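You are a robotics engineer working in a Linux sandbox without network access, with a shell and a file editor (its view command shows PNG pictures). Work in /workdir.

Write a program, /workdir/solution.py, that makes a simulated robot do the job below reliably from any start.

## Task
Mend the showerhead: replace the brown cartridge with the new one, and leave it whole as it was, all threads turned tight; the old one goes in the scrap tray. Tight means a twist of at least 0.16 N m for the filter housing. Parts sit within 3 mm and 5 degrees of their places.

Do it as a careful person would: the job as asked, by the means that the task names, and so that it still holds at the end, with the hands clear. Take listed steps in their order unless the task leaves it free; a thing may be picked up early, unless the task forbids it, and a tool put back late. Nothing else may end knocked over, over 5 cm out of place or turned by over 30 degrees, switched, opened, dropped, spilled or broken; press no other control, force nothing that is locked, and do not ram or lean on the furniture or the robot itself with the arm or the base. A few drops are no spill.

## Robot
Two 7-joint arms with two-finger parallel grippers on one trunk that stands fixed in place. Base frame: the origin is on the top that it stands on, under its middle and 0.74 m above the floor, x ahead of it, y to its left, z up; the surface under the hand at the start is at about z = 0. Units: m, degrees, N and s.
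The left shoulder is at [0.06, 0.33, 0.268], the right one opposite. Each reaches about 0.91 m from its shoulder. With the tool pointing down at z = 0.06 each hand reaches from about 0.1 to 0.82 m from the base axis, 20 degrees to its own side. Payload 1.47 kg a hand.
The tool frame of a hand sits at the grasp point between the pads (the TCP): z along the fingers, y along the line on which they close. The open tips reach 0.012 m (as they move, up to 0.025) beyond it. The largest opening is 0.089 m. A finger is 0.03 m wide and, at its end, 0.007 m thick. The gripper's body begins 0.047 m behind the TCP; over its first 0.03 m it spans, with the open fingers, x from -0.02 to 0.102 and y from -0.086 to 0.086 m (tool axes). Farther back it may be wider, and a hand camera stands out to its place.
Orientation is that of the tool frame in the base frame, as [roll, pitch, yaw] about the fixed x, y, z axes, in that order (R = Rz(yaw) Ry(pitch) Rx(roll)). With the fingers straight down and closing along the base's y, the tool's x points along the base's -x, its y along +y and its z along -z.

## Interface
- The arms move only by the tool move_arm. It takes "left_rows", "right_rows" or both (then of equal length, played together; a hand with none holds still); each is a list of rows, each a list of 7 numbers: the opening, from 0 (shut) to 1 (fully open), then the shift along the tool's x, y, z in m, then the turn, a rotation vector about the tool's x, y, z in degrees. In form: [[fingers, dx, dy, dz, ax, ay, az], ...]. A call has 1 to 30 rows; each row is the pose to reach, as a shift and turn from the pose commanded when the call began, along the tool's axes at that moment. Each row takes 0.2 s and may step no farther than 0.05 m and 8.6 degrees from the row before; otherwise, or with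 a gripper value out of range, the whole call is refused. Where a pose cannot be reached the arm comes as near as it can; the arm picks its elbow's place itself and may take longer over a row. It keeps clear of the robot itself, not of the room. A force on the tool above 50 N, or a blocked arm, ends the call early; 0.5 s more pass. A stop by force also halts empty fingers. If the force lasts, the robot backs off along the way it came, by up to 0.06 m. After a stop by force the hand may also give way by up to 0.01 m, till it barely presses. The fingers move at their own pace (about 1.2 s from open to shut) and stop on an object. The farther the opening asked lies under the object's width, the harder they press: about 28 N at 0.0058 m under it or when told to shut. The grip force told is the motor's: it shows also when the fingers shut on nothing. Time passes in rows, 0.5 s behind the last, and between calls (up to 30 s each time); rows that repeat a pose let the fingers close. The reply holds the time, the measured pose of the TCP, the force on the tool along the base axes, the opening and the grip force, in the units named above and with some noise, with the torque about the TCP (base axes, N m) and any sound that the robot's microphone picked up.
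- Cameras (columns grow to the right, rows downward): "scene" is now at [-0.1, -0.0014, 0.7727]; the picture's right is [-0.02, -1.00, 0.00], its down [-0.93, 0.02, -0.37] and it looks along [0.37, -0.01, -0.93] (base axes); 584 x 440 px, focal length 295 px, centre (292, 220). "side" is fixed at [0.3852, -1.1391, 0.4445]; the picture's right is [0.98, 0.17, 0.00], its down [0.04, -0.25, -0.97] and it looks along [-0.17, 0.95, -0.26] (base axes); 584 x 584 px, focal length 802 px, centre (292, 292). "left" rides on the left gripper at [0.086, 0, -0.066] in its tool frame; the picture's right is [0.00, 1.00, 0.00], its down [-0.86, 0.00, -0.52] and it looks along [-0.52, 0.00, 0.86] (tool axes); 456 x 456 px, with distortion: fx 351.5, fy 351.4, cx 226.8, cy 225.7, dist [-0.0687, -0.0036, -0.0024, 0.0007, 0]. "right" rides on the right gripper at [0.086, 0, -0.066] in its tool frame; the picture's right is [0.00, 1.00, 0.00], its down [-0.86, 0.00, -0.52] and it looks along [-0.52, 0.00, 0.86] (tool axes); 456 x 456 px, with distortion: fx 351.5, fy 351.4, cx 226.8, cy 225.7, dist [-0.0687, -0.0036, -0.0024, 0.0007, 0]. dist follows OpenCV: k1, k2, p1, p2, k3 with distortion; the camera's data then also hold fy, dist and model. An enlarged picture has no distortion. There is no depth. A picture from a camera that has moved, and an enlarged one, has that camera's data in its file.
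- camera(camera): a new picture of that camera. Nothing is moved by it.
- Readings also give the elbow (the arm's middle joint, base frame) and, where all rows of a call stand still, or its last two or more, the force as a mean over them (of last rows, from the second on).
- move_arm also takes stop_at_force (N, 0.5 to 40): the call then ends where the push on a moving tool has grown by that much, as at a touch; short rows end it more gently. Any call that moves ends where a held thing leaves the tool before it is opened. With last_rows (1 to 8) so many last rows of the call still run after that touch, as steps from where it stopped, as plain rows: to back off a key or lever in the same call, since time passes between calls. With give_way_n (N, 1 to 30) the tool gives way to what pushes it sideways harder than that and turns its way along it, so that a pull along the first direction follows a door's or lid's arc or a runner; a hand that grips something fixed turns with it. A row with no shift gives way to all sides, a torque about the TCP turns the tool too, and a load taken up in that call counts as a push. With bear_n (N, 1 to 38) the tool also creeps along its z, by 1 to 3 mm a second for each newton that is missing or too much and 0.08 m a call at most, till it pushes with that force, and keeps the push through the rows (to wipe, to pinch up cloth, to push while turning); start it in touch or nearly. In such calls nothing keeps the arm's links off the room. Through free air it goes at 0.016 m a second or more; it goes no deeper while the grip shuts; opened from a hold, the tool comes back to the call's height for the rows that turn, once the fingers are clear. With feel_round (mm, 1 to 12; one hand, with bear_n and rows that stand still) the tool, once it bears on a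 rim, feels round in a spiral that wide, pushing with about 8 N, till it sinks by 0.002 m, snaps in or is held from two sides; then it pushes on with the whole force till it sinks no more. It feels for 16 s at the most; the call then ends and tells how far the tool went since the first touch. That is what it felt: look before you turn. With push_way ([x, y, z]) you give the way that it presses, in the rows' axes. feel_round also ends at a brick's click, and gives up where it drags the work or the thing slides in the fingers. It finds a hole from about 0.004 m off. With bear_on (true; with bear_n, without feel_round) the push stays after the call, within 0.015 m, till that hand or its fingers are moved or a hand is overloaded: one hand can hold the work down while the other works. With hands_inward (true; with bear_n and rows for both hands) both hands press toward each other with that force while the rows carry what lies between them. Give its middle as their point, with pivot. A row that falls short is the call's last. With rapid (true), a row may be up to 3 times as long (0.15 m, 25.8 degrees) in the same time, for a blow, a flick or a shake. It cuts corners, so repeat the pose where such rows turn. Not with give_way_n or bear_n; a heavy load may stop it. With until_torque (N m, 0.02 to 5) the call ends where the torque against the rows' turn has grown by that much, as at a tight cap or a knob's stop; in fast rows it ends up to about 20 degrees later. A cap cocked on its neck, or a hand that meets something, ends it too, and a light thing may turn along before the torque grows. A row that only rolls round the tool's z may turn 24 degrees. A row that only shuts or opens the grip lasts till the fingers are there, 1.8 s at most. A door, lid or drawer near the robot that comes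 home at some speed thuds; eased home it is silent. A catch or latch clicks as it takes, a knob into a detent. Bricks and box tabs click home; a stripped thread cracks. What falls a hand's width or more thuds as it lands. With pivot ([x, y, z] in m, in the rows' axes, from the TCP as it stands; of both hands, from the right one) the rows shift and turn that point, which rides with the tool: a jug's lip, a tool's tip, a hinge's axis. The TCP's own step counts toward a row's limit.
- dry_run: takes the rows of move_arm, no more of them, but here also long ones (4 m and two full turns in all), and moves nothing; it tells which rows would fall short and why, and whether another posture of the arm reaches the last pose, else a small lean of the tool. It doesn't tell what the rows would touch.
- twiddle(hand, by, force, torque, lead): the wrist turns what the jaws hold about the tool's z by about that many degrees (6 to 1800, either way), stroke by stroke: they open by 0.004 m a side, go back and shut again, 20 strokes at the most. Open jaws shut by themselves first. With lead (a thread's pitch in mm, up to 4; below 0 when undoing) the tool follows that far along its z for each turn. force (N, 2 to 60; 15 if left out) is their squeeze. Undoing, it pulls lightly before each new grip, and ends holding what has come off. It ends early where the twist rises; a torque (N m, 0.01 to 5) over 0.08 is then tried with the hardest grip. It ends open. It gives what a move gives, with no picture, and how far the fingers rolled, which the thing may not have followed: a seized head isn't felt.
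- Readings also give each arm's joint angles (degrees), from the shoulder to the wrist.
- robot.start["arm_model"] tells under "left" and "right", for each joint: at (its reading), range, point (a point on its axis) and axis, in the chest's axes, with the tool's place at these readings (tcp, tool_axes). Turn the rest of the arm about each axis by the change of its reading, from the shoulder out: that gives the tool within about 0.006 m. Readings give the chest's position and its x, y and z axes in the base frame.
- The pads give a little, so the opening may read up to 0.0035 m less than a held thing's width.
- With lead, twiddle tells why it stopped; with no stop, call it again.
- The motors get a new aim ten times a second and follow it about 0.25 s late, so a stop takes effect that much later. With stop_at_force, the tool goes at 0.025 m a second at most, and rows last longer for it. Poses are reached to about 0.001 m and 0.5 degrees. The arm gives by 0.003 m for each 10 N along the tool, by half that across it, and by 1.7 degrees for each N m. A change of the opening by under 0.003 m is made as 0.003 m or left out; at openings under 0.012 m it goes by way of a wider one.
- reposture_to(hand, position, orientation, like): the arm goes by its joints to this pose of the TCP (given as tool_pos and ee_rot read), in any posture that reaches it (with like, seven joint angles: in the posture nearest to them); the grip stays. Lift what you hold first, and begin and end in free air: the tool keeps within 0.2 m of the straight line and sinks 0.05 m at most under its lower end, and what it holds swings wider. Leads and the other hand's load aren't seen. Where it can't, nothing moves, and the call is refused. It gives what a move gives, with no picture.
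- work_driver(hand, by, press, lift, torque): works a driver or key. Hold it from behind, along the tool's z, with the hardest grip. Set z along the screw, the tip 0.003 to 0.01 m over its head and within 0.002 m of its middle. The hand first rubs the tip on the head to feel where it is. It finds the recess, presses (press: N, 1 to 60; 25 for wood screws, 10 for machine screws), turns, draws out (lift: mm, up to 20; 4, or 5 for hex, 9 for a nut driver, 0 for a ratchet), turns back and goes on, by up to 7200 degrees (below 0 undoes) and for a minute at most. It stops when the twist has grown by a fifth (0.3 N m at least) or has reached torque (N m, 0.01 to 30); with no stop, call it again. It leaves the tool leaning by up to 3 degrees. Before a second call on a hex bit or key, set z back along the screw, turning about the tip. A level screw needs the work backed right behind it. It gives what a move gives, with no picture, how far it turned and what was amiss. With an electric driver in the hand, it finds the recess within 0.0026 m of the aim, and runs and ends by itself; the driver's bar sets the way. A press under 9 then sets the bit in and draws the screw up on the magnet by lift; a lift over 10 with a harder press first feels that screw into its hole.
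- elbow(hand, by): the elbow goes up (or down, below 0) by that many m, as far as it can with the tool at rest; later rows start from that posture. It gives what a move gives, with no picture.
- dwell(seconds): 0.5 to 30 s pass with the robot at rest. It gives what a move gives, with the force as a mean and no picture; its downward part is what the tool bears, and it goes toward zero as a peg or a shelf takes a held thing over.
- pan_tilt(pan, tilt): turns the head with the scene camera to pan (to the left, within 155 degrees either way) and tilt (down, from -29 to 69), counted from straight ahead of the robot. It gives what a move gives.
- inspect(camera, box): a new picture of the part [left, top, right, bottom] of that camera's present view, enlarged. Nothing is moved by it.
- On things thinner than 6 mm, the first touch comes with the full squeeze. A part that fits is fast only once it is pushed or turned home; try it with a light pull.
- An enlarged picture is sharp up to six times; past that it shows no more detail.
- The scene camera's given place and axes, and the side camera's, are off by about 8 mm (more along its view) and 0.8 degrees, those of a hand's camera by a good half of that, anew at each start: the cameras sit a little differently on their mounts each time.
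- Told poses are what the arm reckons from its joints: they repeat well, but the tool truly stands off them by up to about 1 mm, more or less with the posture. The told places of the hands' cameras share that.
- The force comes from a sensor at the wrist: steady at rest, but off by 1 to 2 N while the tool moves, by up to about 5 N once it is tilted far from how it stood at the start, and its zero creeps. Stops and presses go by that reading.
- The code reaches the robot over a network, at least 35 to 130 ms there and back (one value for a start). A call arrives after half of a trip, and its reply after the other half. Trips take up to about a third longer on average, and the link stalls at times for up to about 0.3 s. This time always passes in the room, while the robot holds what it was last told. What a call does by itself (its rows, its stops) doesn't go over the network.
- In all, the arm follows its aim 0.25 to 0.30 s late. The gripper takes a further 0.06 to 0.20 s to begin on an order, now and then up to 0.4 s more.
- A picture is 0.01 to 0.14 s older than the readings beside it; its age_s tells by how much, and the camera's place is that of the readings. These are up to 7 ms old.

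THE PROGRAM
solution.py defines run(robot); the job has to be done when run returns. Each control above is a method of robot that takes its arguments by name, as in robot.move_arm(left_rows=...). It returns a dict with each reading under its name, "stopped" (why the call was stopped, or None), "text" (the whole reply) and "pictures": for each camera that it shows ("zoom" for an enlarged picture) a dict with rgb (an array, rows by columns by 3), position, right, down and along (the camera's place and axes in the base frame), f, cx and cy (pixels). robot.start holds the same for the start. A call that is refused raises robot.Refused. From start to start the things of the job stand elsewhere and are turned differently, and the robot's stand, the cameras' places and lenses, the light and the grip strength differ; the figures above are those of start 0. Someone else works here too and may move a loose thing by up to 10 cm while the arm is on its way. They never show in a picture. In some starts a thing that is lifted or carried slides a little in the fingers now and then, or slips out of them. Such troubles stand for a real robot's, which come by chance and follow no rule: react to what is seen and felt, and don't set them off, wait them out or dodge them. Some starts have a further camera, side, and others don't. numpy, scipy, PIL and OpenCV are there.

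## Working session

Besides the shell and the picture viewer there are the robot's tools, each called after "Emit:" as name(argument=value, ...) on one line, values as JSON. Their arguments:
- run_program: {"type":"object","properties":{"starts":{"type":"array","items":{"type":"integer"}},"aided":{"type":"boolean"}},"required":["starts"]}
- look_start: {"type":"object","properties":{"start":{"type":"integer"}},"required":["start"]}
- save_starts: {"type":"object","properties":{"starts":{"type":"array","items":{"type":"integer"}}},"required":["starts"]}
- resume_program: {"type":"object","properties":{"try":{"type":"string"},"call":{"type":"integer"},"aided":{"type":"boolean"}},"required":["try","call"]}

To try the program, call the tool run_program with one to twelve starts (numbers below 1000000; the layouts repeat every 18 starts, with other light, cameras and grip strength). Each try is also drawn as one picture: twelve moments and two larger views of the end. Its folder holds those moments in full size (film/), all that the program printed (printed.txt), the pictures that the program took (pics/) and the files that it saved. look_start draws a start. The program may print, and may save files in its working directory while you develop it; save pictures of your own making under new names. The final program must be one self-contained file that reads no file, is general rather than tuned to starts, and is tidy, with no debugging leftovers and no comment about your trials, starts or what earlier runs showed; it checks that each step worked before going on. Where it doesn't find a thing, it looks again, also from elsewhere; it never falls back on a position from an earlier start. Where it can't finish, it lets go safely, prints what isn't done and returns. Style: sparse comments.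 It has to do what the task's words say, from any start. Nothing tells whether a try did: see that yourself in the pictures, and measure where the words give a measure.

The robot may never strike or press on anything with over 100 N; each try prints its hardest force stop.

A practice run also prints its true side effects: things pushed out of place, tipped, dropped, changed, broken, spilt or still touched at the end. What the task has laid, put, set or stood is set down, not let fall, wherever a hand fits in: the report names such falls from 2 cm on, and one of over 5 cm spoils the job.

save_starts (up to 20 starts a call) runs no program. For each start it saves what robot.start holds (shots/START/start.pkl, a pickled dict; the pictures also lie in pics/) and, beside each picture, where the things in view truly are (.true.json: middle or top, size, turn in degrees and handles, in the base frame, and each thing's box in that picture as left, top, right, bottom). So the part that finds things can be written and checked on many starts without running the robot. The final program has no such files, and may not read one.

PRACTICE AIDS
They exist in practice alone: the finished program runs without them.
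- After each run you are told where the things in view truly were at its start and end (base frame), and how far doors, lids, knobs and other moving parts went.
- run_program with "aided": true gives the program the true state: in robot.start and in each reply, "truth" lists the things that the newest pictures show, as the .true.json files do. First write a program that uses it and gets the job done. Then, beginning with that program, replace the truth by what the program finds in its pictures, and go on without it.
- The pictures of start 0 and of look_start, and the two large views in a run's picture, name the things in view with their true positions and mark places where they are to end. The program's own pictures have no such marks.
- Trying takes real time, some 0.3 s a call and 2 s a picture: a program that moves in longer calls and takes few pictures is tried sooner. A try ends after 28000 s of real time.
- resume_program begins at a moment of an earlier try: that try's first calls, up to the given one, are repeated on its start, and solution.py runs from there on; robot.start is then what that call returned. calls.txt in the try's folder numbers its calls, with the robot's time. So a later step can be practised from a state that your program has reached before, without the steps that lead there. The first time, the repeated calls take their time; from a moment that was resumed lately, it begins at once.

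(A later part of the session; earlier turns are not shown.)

```bash
cd /workdir && ls && wc -l src/*.py && cat src/f_job.py
```

```text
__pycache__
bak
data
dev
pics
runs
shots
solution.py
src
start0
tmp
  381 src/a_kin.py
  166 src/b_view.py
  189 src/c_parts.py
  500 src/d_plan.py
  359 src/e_bench.py
  246 src/f_job.py
 1841 total


# ---------------------------------------------------------------- the job

PITCH, THREAD, TIGHT = 0.003, 1150, 0.26


class Job(Bench):
    def __init__(self, robot):
        super().__init__(robot)
        self.pulling = Grasp(self.old, 0.0605, PULL_TILT, 0.006)
        self.home = self.bench = self.top = None

    def steps(self):
        return [
            ("find the parts", lambda: self.survey([self.head, self.tray, self.new])),
            ("take off the filter housing", lambda: self.take_off(self.housing, self.unscrew, None)),
            ("take off the strainer and the vitamin cartridge", lambda: self.bring(self.vitamin, None)),
            ("put the brown cartridge in the scrap tray", lambda: self.take_off(self.old, self.pull_out, self.tray)),
            ("put in the new cartridge", lambda: self.bring(self.new, self.head)),
            ("press the new cartridge home", lambda: self.persist(self.press_home)),
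            ("put back the vitamin cartridge and the strainer", self.put_on_vitamin),
            ("put on the filter housing", lambda: self.bring(self.housing, self.head)),
            ("screw the filter housing tight", lambda: self.persist(self.screw_on)),
            ("stand the showerhead in its place", self.put_back),
        ]

    def make_room(self):
        """Move the showerhead if the two hands cannot work on it where it stands."""
        head, planner = self.head, self.planner
        if self.bench is not None and length(head.place - self.bench) < 0.015:
            return
        found, best = head.place, (0, None, None)
        grasps = planner.grasps(head)
        planner.reserve(cheapest(ways for _, ways in planner.grasps(self.new)))
        spots = planner.spots(head, lambda places: 2 * length(places - found), *([arm] for arm in self.arms))
        for tried, spot in enumerate(itertools.chain([found], itertools.islice(spots, 40))):
            if best[0] > 0.015 - 0.0005 * tried:
                break
            head.stand(spot)
            pair = planner.pincer(self.pulling)
            turn = pair and planner.turning(spot)
            head.stand(found)
            worth = min(pair[0].ease[0], turn.ease[0], turn.span / 6000) + 0.008 * (tried == 0) if turn else 0
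            if tried and worth > best[0]:
                move = planner.direct(grasps, spot)
                worth = min(worth, move.ease[0] + 0.004) if move else 0
            if worth > best[0]:
                best = worth, spot, pair
        _, self.bench, pair = best
        if not pair:
            raise Trouble("there is no place where both hands can work")
        planner.reserve(*pair)
        if self.bench is not found:
            self.home = found if self.home is None else self.home
            self.bring(head, self.bench)
        planner.reserve(*pair, planner.transfer(self.new, planner.grasps(self.new), head))

    def put_back(self):
        if self.home is not None and length(self.head.place - self.home) > 0.025:
            self.bring(self.head, self.home)

    def over_housing(self):
        """Bring a hand round the housing. Gives it, with the two yaws between which it can turn."""
        head, planner = self.head, self.planner
        way = self.approach(head, lambda: planner.turning(head.place),
                            lambda _, here: planner.stroke([here], head.place))
        arm = way.arm
        self.close_in(arm, head, lambda: pose_at(head.place, 0.16, arm.pose[3]))
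        arm.grip(0.074)
        if not arm.level(0.101, step=0.005, stop_at_force=6):
            raise Trouble("the hand met something at the filter housing")
        return arm, arm.pose[3], arm.pose[3] + way.span

    def regrip(self, arm, yaw, palm=0.0):
        """Open, roll to the yaw and take the housing again. With palm, bear on its top first and give its height."""
        arm.grip(0.072)
        arm.go(pose_at(self.head.place, 0.101, arm.pose[3]))
        arm.shift(yaw=yaw - arm.pose[3], turn=20)
        arm.tare()
        top = arm.land(0.084, palm) + PALM if palm else None
        if abs(arm.grip(0) - self.housing.width) > 0.004 or palm and top < 0:
            raise Trouble("the fingers missed the filter housing")
        return top

    def unscrew(self):
        """The palm presses the loose head on the table while the thread is broken free; after that it turns lightly."""
        self.make_room()
        arm, first, last = self.over_housing()
        self.regrip(arm, min(first + 90, last))
        for press in (20, 28, 35, 35):
            top = self.regrip(arm, first, press)
            self.top = self.top or top
            arm.shift(yaw=min(last - first, 50), turn=4)
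            loose = abs(arm.twist) < 0.17
            arm.bear(2, 0)
            if loose:
                break
        else:
            raise Trouble("the filter housing would not come loose")
        for _ in range(math.ceil((THREAD - (top - self.top) / PITCH * 360) / (last - first))):
            self.regrip(arm, first)
            arm.shift(yaw=last - first, turn=15)
        self.release(arm)

    def take_off(self, part, loosen, where):
        for _ in range(3):
            self.persist(loosen)
            with suppress(Stuck):
                return self.bring(part, where)
        raise Trouble(f"the {part.name} does not come off")

    def pincer(self):
        """Bring one hand over the brown cartridge and the other to face it. Gives the first, and the second's way."""
        planner, head = self.planner, self.head
        pair = planner.pincer(self.pulling)
        if not pair:
            by_housing = head.hold, head.width
            self.bench, head.hold, head.width = None, COLLAR, self.old.width
            try:
                self.make_room()
            finally:
                head.hold, head.width = by_housing
            raise Trouble("the two hands could not get at the brown cartridge")
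        fork, pull = pair
        for arm in self.arms:
            arm.grip(OPENING)
        for way, other in ((pull, fork), (fork, pull)) * 2:
            planner.begin(way, together=other.begun)
            if other.begun:
                if not self.sight(pull.arm, head):
                    raise Trouble("the spray head has moved")
                fork = planner.fork(planner.here(fork.arm), head.place)
                if fork and planner.descend(planner.here(pull.arm), self.pulling):
                    return pull.arm, fork
                break
        planner.shunned += [way.trail[0, 0] for way in pair]
        raise Trouble("the two hands did not get to the brown cartridge")

    def pull_out(self):
        """One hand's fingers lie on the disc and hold it down while the other hand pulls."""
        if self.old.base is not self.head:
            return
        puller, fork = self.persist(self.pincer)
        holder, (away, slant, down) = fork.arm, fork.stops[0]
        grasp = self.pulling.pose(self.head.place, self.old.seat, puller.pose[3])
        holder.grip(0.07)
        puller.grip(0.06)
        holder.reach(slant)
        try:
            free = holder.go(down + [0, 0, 0.008, 0, 0], step=0.005, stop_at_force=6)
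            if not free or holder.land(down[2], 7, 0.008) < 0:
                raise Trouble("the fingers did not come to lie on the disc")
            puller.reach(grasp + [0, 0, 0.03, 0, 0])
            self.take(puller, self.pulling, grasp)
            puller.shift(z=0.017, step=0.002)
            if puller.force[2] > -10:
                # It stays where it is in its socket, which allows a deeper grasp.
                deeper = Grasp(self.old, self.pulling.hold + grasp[2] - puller.place[2], PULL_TILT, self.pulling.back)
                puller.held = None
                puller.grip(0.06)
                self.take(puller, deeper, grasp)
            if not puller.level(grasp[2] + 0.05, step=0.004) or puller.force[2] < -2.6:
                raise Trouble("the brown cartridge did not come out")
            self.old.stand(None)
            puller.reach(grasp + [0, 0, 0.065, 0, 0])
        finally:
            if self.old.base:
                self.release(puller)
            holder.level(max(down[2] + 0.008, holder.pose[2]))
            holder.go(slant)
            holder.go(away)
        self.planner.reserve()

    def press_home(self):
        """Push on the cartridge with the shut fingertips; their height tells whether it is seated."""
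        head, planner, seated = self.head, self.planner, self.new.seat + self.new.height + TIPS

        def down(ways):
            return ways.to(pose_at(head.place, seated, ways.yaw), [head.place])

        def plan():
            return cheapest(down(planner.starts(arm, pose_at(head.place, HOVER, YAWS))) for arm in self.arms)

        arm = self.approach(head, plan, lambda _, here: down(here)).arm
        arm.grip(0)
        arm.reach(pose_at(head.place, 0.15, arm.pose[3]))
        home = any(abs(arm.land(seated, force) - seated) < 0.002 for force in (16, 28, 38))
        arm.shift(z=0.025)
        self.release(arm)
        if not home:
            raise Trouble("the new cartridge is not seated")

    def put_on_vitamin(self):
        self.bring(self.vitamin, self.head)
        arm = min(self.arms, key=lambda arm: length(arm.place[:2] - self.head.place))
        if self.vitamin.hub(self.look(arm.side), self.head.place) < 0.5:
            raise Trouble("the strainer does not show on top")

    def screw_on(self):
        """Run the housing down lightly, then tighten it with the palm pressing the head on the table."""
        arm, first, last = self.over_housing()
        for _ in range(math.ceil((THREAD + 500) / (last - first))):
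            self.regrip(arm, last)
            arm.bear(7, 0.09)
            if not arm.shift(z=-PITCH * (last - first) / 360, yaw=first - last, until_torque=0.1):
                break
        for _ in range(4):
            top = self.regrip(arm, last, 18)
            twist, tight = 0.0, False
            while not tight and arm.pose[3] > max(first, last - 60):
                arm.shift(yaw=-1.5)
                tight, twist = min(twist, arm.twist) >= TIGHT, arm.twist
            arm.bear(2, 0)
            if tight:
                break
        self.release(arm)
        if not tight or top > self.top + 0.002:
            raise Trouble("the filter housing is not screwed home")

    def leave(self):
        """Stand whatever is still held on the table, and take the hands clear."""
        self.recover()
        for arm in self.arms:
            if arm.held:
                with suppress(Trouble):
                    self.deliver(arm, None)
            if arm.held:
                with suppress(Trouble):
                    arm.land(arm.held.hold, 3, 0.02)
                self.release(arm)
            if self.planner:
                self.rise(arm, 0.28)


def run(robot):
    job = Job(robot)
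    steps = job.steps()
    for index, (_, step) in enumerate(steps):
        try:
            step()
        except Trouble as trouble:
            print(f"Stopped: {trouble}. Not done: {'; '.join(name for name, _ in steps[index:])}.")
            break
    with suppress(Trouble):
        job.leave()
```

```bash
cd /workdir && cat src/e_bench.py
```

```text
# ---------------------------------------------------------------- finding and moving things

NUDGES = 0.0022 * np.array([(0, 0), (-1, 0), (1, 0), (0, 1), (0, -1),
                            (-1, -1), (-1, 1), (1, 1), (1, -1), (2, 0), (-2, 0)])


class Bench:
    """The robot at its table: finds the parts and moves them about."""

    def __init__(self, robot):
        cartridge = dict(tiers=[(0.021, 0.054)], hold=0.042, width=0.041, seat=0.024)
        self.head = Head("spray head", [(0.055, 0.02), (0.029, 0.056)], PALE, (0.055, 0.01, 0.01),
                         hold=0.099, width=0.0575)
        self.housing = Part("filter housing", [(0.029, 0.087)], PALE, (0.0278, 0.0595, 0.059),
                            hold=0.055, width=0.0575, seat=0.0535, leeway=0.004)
        self.vitamin = Vitamin("vitamin cartridge", [(0.021, 0.034)], GREEN + PALE, (0.0205, 0, 0.022),
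                               hold=0.0265, width=0.041, squeeze=0.037, seat=0.072, leeway=0.002)
        self.old = Cartridge("brown cartridge", paint=BROWN, outline=(0.021, 0.048, 0.048),
                             blues=((-2, -0.42), (-0.42, -0.12)), **cartridge)
        self.new = Cartridge("new cartridge", paint=PALE, outline=(0.021, 0, 0.048),
                             blues=((-0.42, -0.09), (0.08, 2)), leeway=0.013, push=18, **cartridge)
        self.tray = Tray("scrap tray", [(0.088, 0.022)], RED, seat=0.004)
        self.parts = [self.head, self.housing, self.vitamin, self.old, self.new, self.tray]
        for part in (self.housing, self.vitamin, self.old):
            part.stand(self.head)
        readings = dict(robot.start)
        self.arms = [Arm(robot, readings, side) for side in ("left", "right")]
        self.call = self.arms[0].call
        self.mounts = {arm.side: Mount(arm) for arm in self.arms}
        for side, mount in self.mounts.items():
            mount.correct(View(side, robot.start["pictures"][side]))
        self.tones, self.room, self.planner = {}, None, None

    def shoot(self, camera):
        view = View(camera, self.call("camera", camera=camera)["pictures"][camera])
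        if camera in self.mounts:
            view = self.mounts[camera].correct(view)
        view.hide(np.concatenate([TRUNK] + [arm.body for arm in self.arms]))
        return view

    def look(self, camera):
        view = self.shoot(camera)
        tones = view.tones(GRID[self.planner.space(GRID) > 0.015])
        if len(tones) > 40:
            self.tones[camera] = np.median(tones, 0)
        view.mark_table(self.tones.get(camera, self.tones["scene"]))
        return view

    def survey(self, wanted):
        """Map the table with the head's camera and the hands' ones, and find the wanted parts."""
        views = []
        for pan in (75, 150, -150, -75, 0):
            self.call("pan_tilt", pan=pan, tilt=69)
            views.append(self.shoot("scene"))
        near = GRID[(abs(GRID - [0.1, 0]) < [0.12, 0.3]).all(-1)]
        self.tones["scene"] = np.median(np.concatenate([view.tones(near) for view in views]), 0)
        for view in views:
            view.mark_table(self.tones["scene"])
        self.room = Room(views)
        self.planner = Planner(self.arms, self.room, self.parts)
        for arm in self.arms:
            self.rise(arm, 0.325)
        for count, view in enumerate(self.scout(self.room.top & (abs(GRID - [0.2, 0]) < [0.26, 0.68]).all(-1), 14), 1):
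            views.append(view)
            if count >= 7 and all(part.place is not None or self.locate(part, views, 0.8) for part in wanted):
                break
        for part in wanted:
            if part.place is None and not self.locate(part, views, 0.25):
                raise Trouble(f"the {part.name} was not found")
        self.room.clear([(part.place, part.radius) for part in wanted])
        self.planner.chart()

    def rise(self, arm, z):
        """Lift a hand straight up as far as that brings it nearer to nothing."""
        q, top, least = arm.q, arm.pose, np.minimum(self.planner.clearances(arm, arm.q), 0.01) - 0.002
        for pose in between(arm.pose, np.maximum(arm.pose, [-9, -9, z, -np.inf, -90]), 0.02, 8):
            q = arm.follow(q, pose)
            if (self.planner.clearances(arm, q) < least).any() or arm.slack(q) < 10:
                break
            top = pose
        with suppress(Trouble):
            arm.reach(top)

    def scout(self, zone, count):
        """Pictures of a zone of the grid, each from the place where a free hand sees the most that is new."""
        zone = zone & (np.indices(zone.shape) % 3 == 0).all(0)
        cells, unseen, eyes = at_height(GRID[zone], 0.02), np.ones(zone.sum()), [np.full(3, 9.0)]
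        for _ in range(count):
            options = []
            for arm in (arm for arm in self.arms if not arm.held):
                q = self.planner.perches(arm)[:400]
                place, turn = arm.tool(q)
                eye = place + turn @ CAMERA
                rays = cells - eye[:, None]
                right, down, along = np.moveaxis(unit(rays) @ turn @ CAMERA_AXES.T, -1, 0)
                past_fingers = (down < 0.1 * along) | (abs(right) < 0.3 * along)
                seen = (np.maximum(abs(right), abs(down)) < 0.58 * along) & past_fingers
                for ball in TRUNK[::2]:
                    ahead = (ball[:3] - eye)[:, None]
                    nearest = np.clip((unit(rays) * ahead).sum(-1), 0, length(rays))
                    seen &= length(unit(rays) * nearest[..., None] - ahead) > ball[3] + 0.01
                worth = seen * unit(rays)[..., 2] ** 2
                gain = worth @ (unseen * np.where(self.room.height[zone] > 0, 2.5, 1)) / (1 + length(q - arm.q) / 500)
                gain *= np.minimum(length(eye[:, None] - eyes).min(1) / 0.15, 1)
                options += [(gain[i], arm, q[i], worth[i]) for i in np.argsort(-gain)[:3]]
            for _, arm, q, worth in sorted(options, key=lambda option: -option[0]):
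                if self.planner.travel(arm, [q]):
                    view = self.look(arm.side)
                    self.room.carve(view)
                    self.room.clear()
                    eyes.append(view.place)
                    unseen *= 1 - 0.8 * worth
                    yield view
                    break

    def find(self, part, views, needed=0.2, near=None, reach=0.13):
        """The part's place, near a given one or among the unknown things, if the views agree on it."""
        places = patch([0, 0], 0.9, 0.004) if near is None else patch(near, reach, 0.004)
        possible = lookup(np.float32(self.room.top), places) > 0.5
        if near is None:
            possible &= lookup(np.float32(ndimage.binary_dilation(self.room.bound > 0, iterations=4)), places) > 0.5
        others = [other for other in self.parts if other.place is not None and part not in (other, other.base)
                  and (part, other) != (self.old, self.tray)]
        for place, radius in FEET + [(other.place, min(other.radius, 0.055) + 0.012) for other in others]:
            possible &= length(places - place) > radius
        others = [other.balls(other.place, other.foot) for other in others if other is not self.tray]
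        total, looks = np.zeros(possible.shape), []
        for view in views:
            view = copy.copy(view)
            view.hidden = view.hidden.copy()
            view.hide(np.concatenate(others + [np.zeros((0, 4))]))
            fit, shown = np.zeros((2, *possible.shape))
            fit[possible], shown[possible] = piecewise(lambda some: part.match(view, some), places[possible], 4000)
            weight = (shown > 0.35) * (0.3 if view.name == "scene" else 1)
            total += (ndimage.maximum_filter(fit, 7) - 0.5) * weight
            looks.append((view, ndimage.uniform_filter(fit, 2) * weight * np.sqrt(shown)))
        if near is not None:
            total += 0.15 * (length(places - near) < 0.015)
        if total.max() < needed:
            return None
        if near is not None:
            # The top of a tall thing looks like a larger one farther off.
            doubt = 8 * np.minimum(length(places - near), 0.03) + 2.5 * length(places - views[-1].place[:2])
            total = np.where(total < needed, -9, total - doubt)
        around = length(places - places[np.unravel_index(total.argmax(), total.shape)]) < 0.03
        view, fit = max(looks, key=lambda look: look[1][around].max())
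        return part.measure(view, places[around][fit[around].argmax()])

    def locate(self, part, *arguments, **options):
        place = self.find(part, *arguments, **options)
        if place is not None:
            part.stand(place)
        return place is not None

    def search(self, part, near, needed):
        """Look for a part that is not where it was, from one place after another and then farther afield."""
        for reach in (0.25, 0.6):
            views = []
            for view in self.scout(self.room.top & (length(GRID - near) < 0.8 * reach), 8):
                views = views[-2:] + [view]
                if self.locate(part, views, needed, near, reach):
                    return
            needed = 0.6
        raise Lost(f"the {part.name} was lost")

    def sight(self, arm, part):
        """Measure where the part is, or what it stands on. Tells whether that is still as it was."""
        part = part.base or part
        place, lie = part.place, part.lie
        if not self.locate(part, [self.look(arm.side)], near=place):
            self.search(part, place, 0.3)
            return False
        alike = part.lie is lie if None in (lie, part.lie) else abs(wrap(part.lie - lie)) < 15
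        return alike and length(part.place - place) < 0.015

    def approach(self, part, plan, check):
        """Bring a hand over the part by the way that plan gives; check traces that way again from there."""
        for _ in range(6):
            way = plan()
            if not way:
                # Pictures from more sides take more of the doubt out of the map round the part.
                views = self.scout(self.room.top & (length(GRID - part.place) < 0.12), 8)
                way = next(filter(None, (plan() for _ in views)), None)
            if not way:
                raise Trouble(f"no hand can get at the {part.name}")
            way.arm.grip(OPENING)
            self.planner.begin(way)
            if self.sight(way.arm, part):
                checked = check(way, self.planner.here(way.arm))
                if checked:
                    return checked
                self.planner.shunned.append(way.trail[0, 0])
        raise Trouble(f"the hand did not get over the {part.name}")

    def close_in(self, arm, part, pose):
        """Go to the pose that goes with the part's place, measure the part from there and follow it."""
        arm.reach(pose())
        if not self.sight(arm, part):
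            raise Trouble(f"the {(part.base or part).name} has moved")
        arm.reach(pose())

    @staticmethod
    def take(arm, held, grasp):
        if not arm.go(grasp, step=0.005, stop_at_force=7):
            raise Trouble(f"the hand met something at the {held.part.name}")
        arm.grip(held.part.squeeze)
        arm.held = held
        if not arm.holds:
            arm.held = None
            raise Missed(f"the fingers missed the {held.part.name}")

    def fetch(self, part, where):
        """Take hold of the part with the hand that gets it furthest."""
        planner = self.planner

        def plan():
            return planner.transfer(part, planner.grasps(part), where) if part.lie is None else planner.pickup(part)

        way = self.approach(part, plan, lambda way, here: planner.descend(here, way.held) and way)
        arm, held = way.arm, way.held
        above = max(part.foot + max(part.height + 0.026, held.hold + 0.04), 0.13 * isinstance(part.base, Head))
        above += 0.02 * isinstance(part, Head)
        self.close_in(arm, part, lambda: held.raised(held.pose(part.place, part.foot, arm.pose[3]), above))
        self.take(arm, held, held.pose(part.place, part.foot, arm.pose[3]))
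        if part.lie is None:
            part.fell = None
        else:
            part.lie = None
            self.lift(arm)
            arm.reach(held.raised(arm.pose, HOVER))
            arm.held = held.righted()
        return arm

    def deliver(self, arm, where):
        """Carry the held part toward where it belongs and set it down. Tells whether it is there now."""
        held, part, goal = arm.held, arm.held.part, where
        for _ in range(5):
            way = self.planner.carriage(arm, goal)
            if not way:
                raise Trouble(f"there is no way to carry the {part.name}")
            if part.place is not None:
                self.lift(arm)
            for pose in way.stops[0, 1:2 if way.onward else 4]:
                arm.reach(pose, step=0.02)
            if way.onward:
                self.planner.begin(way.onward)
            if isinstance(way.where, Part) and not self.sight(arm, way.where):
                continue
            over = held.pose(place_of(way.where), arm.pose[2] - held.hold, arm.pose[3])
            arm.reach(over)
            if self.seat(arm, way.where) if isinstance(way.where, Head) else self.set_down(arm, way.where):
                return where is None or way.where is where
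            arm.level(over[2], step=0.005)
            # It may have slid in the fingers; standing it on the table allows a fresh grasp.
            goal = None
        raise Trouble(f"the {part.name} would not go to its place")

    def lift(self, arm):
        """Lift the part a little and feel that nothing else comes along."""
        part = arm.held.part
        arm.shift(z=0.008, step=0.002)
        if not isinstance(part, Head) and arm.force[2] < -2.6:
            arm.shift(z=-0.008, step=0.002)
            self.release(arm)
            raise Stuck(f"the {part.name} is still fast")
        part.stand(None)

    def seat(self, arm, head):
        """Lower the held part onto the head, feeling round if it lands on a rim. Tells whether it went in."""
        part, over = arm.held.part, arm.pose.copy()
        z = max(part.seat + arm.held.hold, COLLAR)
        for nudge in NUDGES @ attitude(over)[:2, :2].T:
            arm.shift(*over[:2] + nudge - arm.pose[:2])
            landed = arm.land(z, part.push)
            if landed < 0:
                break
            if landed < z + part.leeway:
                arm.bear(1.5, 0)
                part.stand(head)
                self.release(arm)
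                return True
            arm.level(landed + 0.004, step=0.002)
        return False

    def set_down(self, arm, where):
        """Stand the held part on the table or in the tray, and see that it is there."""
        held, part = arm.held, arm.held.part
        z = part.foot_on(where) + held.hold
        if not 0 < arm.land(z, 3, np.clip(held.hold - 0.025, 0.006, 0.03)) < z + 0.02:
            return False
        arm.bear(1.5, 0)
        part.stand(where if isinstance(where, Tray) else held.place(arm.pose))
        self.release(arm)
        if not part.base:
            self.sight(arm, part)
        elif self.find(part, [self.look(arm.side)], near=where.place, reach=0.05) is None:
            raise Trouble(f"the {part.name} does not show in the {where.name}")
        return True

    def release(self, arm):
        arm.held = None
        arm.grip(OPENING)
        arm.level(max(HOVER, arm.pose[2]), step=0.015)
        arm.tare()

    def recover(self):
        """After a mishap: note what has slipped out of the fingers, and take the empty hands up."""
        for arm in self.arms:
            if arm.held and not arm.holds:
                part, arm.held = arm.held.part, None
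                if part.place is None:
                    part.fell = arm.place[:2]
            if not arm.held:
                self.release(arm)

    def retrieve(self, part, where):
        """Take up a part that has slipped out of the fingers: by touch if it fell over the head, else by sight."""
        if part is not self.head and part.spot is None and length(part.fell - self.head.place) < 0.03:
            part.stand(self.head)
            with suppress(Missed):
                return self.fetch(part, None)
            part.stand(None)
            self.recover()
        if part.place is None:
            self.search(part, part.fell, 0.6)
        if part.lie is not None and where is self.tray and length(part.place - self.tray.place) < 0.07:
            part.stand(self.tray)
            return None
        return self.fetch(part, where)

    def persist(self, action, *arguments, tries=10):
        """Do something, and begin it anew after a mishap."""
        self.planner.shunned.clear()
        for left in range(tries - 1, -1, -1):
            try:
                return action(*arguments)
            except Trouble as trouble:
                if not left or isinstance(trouble, (Stuck, Lost)):
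                    raise
                print(f"Trying again: {trouble}.")
                self.recover()

    def bring(self, part, where):
        """Take a part onto another, to a place, or with None to any free place."""
        def move():
            arm = next((arm for arm in self.arms if arm.held), None)
            arm = arm or (self.fetch if part.fell is None else self.retrieve)(part, where)
            if not arm:
                return True
            # After an awkward grasp, the part is first stood on the table.
            if where is not None and (part.fell is not None or part.base is where):
                self.deliver(arm, None)
                return False
            return self.deliver(arm, where)

        if not any(self.persist(move) for _ in range(8)):
            raise Trouble(f"the {part.name} would not go to its place")
```

```bash
cd /workdir && ls runs/049_start208 && cat runs/049_start208/printed.txt && wc -l runs/049_start208/calls.txt && tail -80 runs/049_start208/calls.txt | cut -c1-220
```

```text
calls.txt
film
film.png
pics
printed.txt
solution.py
Trying again: the spray head slipped out of the fingers.
744 runs/049_start208/calls.txt
665 937.3 s move_arm
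666 939.1 s reposture_to
667 940.5 s reposture_to
668 941.8 s reposture_to
669 941.9 s camera
670 972.8 s move_arm
671 974.1 s reposture_to
672 975.4 s reposture_to
673 976.2 s move_arm
674 977.0 s move_arm
675 977.1 s camera
676 979.0 s move_arm
677 979.8 s move_arm
678 979.9 s camera
679 980.8 s move_arm
680 981.5 s move_arm
681 982.3 s move_arm
682 985.3 s move_arm
683 987.4 s move_arm
684 1001.0 s move_arm
685 1001.8 s move_arm
686 1002.5 s move_arm
687 1003.7 s move_arm
688 1004.5 s move_arm
689 1005.3 s move_arm
690 1006.5 s move_arm
691 1007.3 s move_arm
692 1008.1 s move_arm
693 1009.0 s move_arm
694 1009.9 s move_arm
695 1010.7 s move_arm
696 1011.5 s move_arm
697 1014.3 s move_arm
698 1015.1 s move_arm
699 1015.9 s move_arm
700 1016.6 s move_arm
701 1018.2 s move_arm
702 1020.2 s move_arm
703 1020.3 s camera
704 1025.2 s move_arm
705 1026.0 s move_arm
706 1026.9 s move_arm
707 1027.0 s camera
708 1028.9 s move_arm
709 1029.0 s camera
710 1029.9 s move_arm
711 1030.7 s move_arm
712 1031.5 s move_arm
713 1034.7 s move_arm
714 1036.5 s move_arm
715 1038.2 s move_arm
716 1039.0 s move_arm
717 1039.7 s move_arm
718 1040.5 s move_arm
719 1042.3 s move_arm
720 1043.1 s move_arm
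721 1043.9 s move_arm
722 1045.7 s move_arm
723 1046.4 s move_arm
724 1047.2 s move_arm
725 1048.0 s move_arm
726 1048.8 s move_arm
727 1049.6 s move_arm
728 1050.3 s move_arm
729 1051.6 s move_arm
730 1052.4 s move_arm
731 1053.2 s move_arm
732 1054.0 s move_arm
733 1054.8 s move_arm
734 1056.3 s move_arm
735 1058.1 s move_arm
736 1058.2 s camera
737 1059.2 s move_arm
738 1060.0 s move_arm
739 1061.0 s move_arm
740 1061.8 s move_arm
741 1062.6 s move_arm
742 1064.0 s move_arm
743 1064.8 s move_arm
744 1065.5 s move_arm
```

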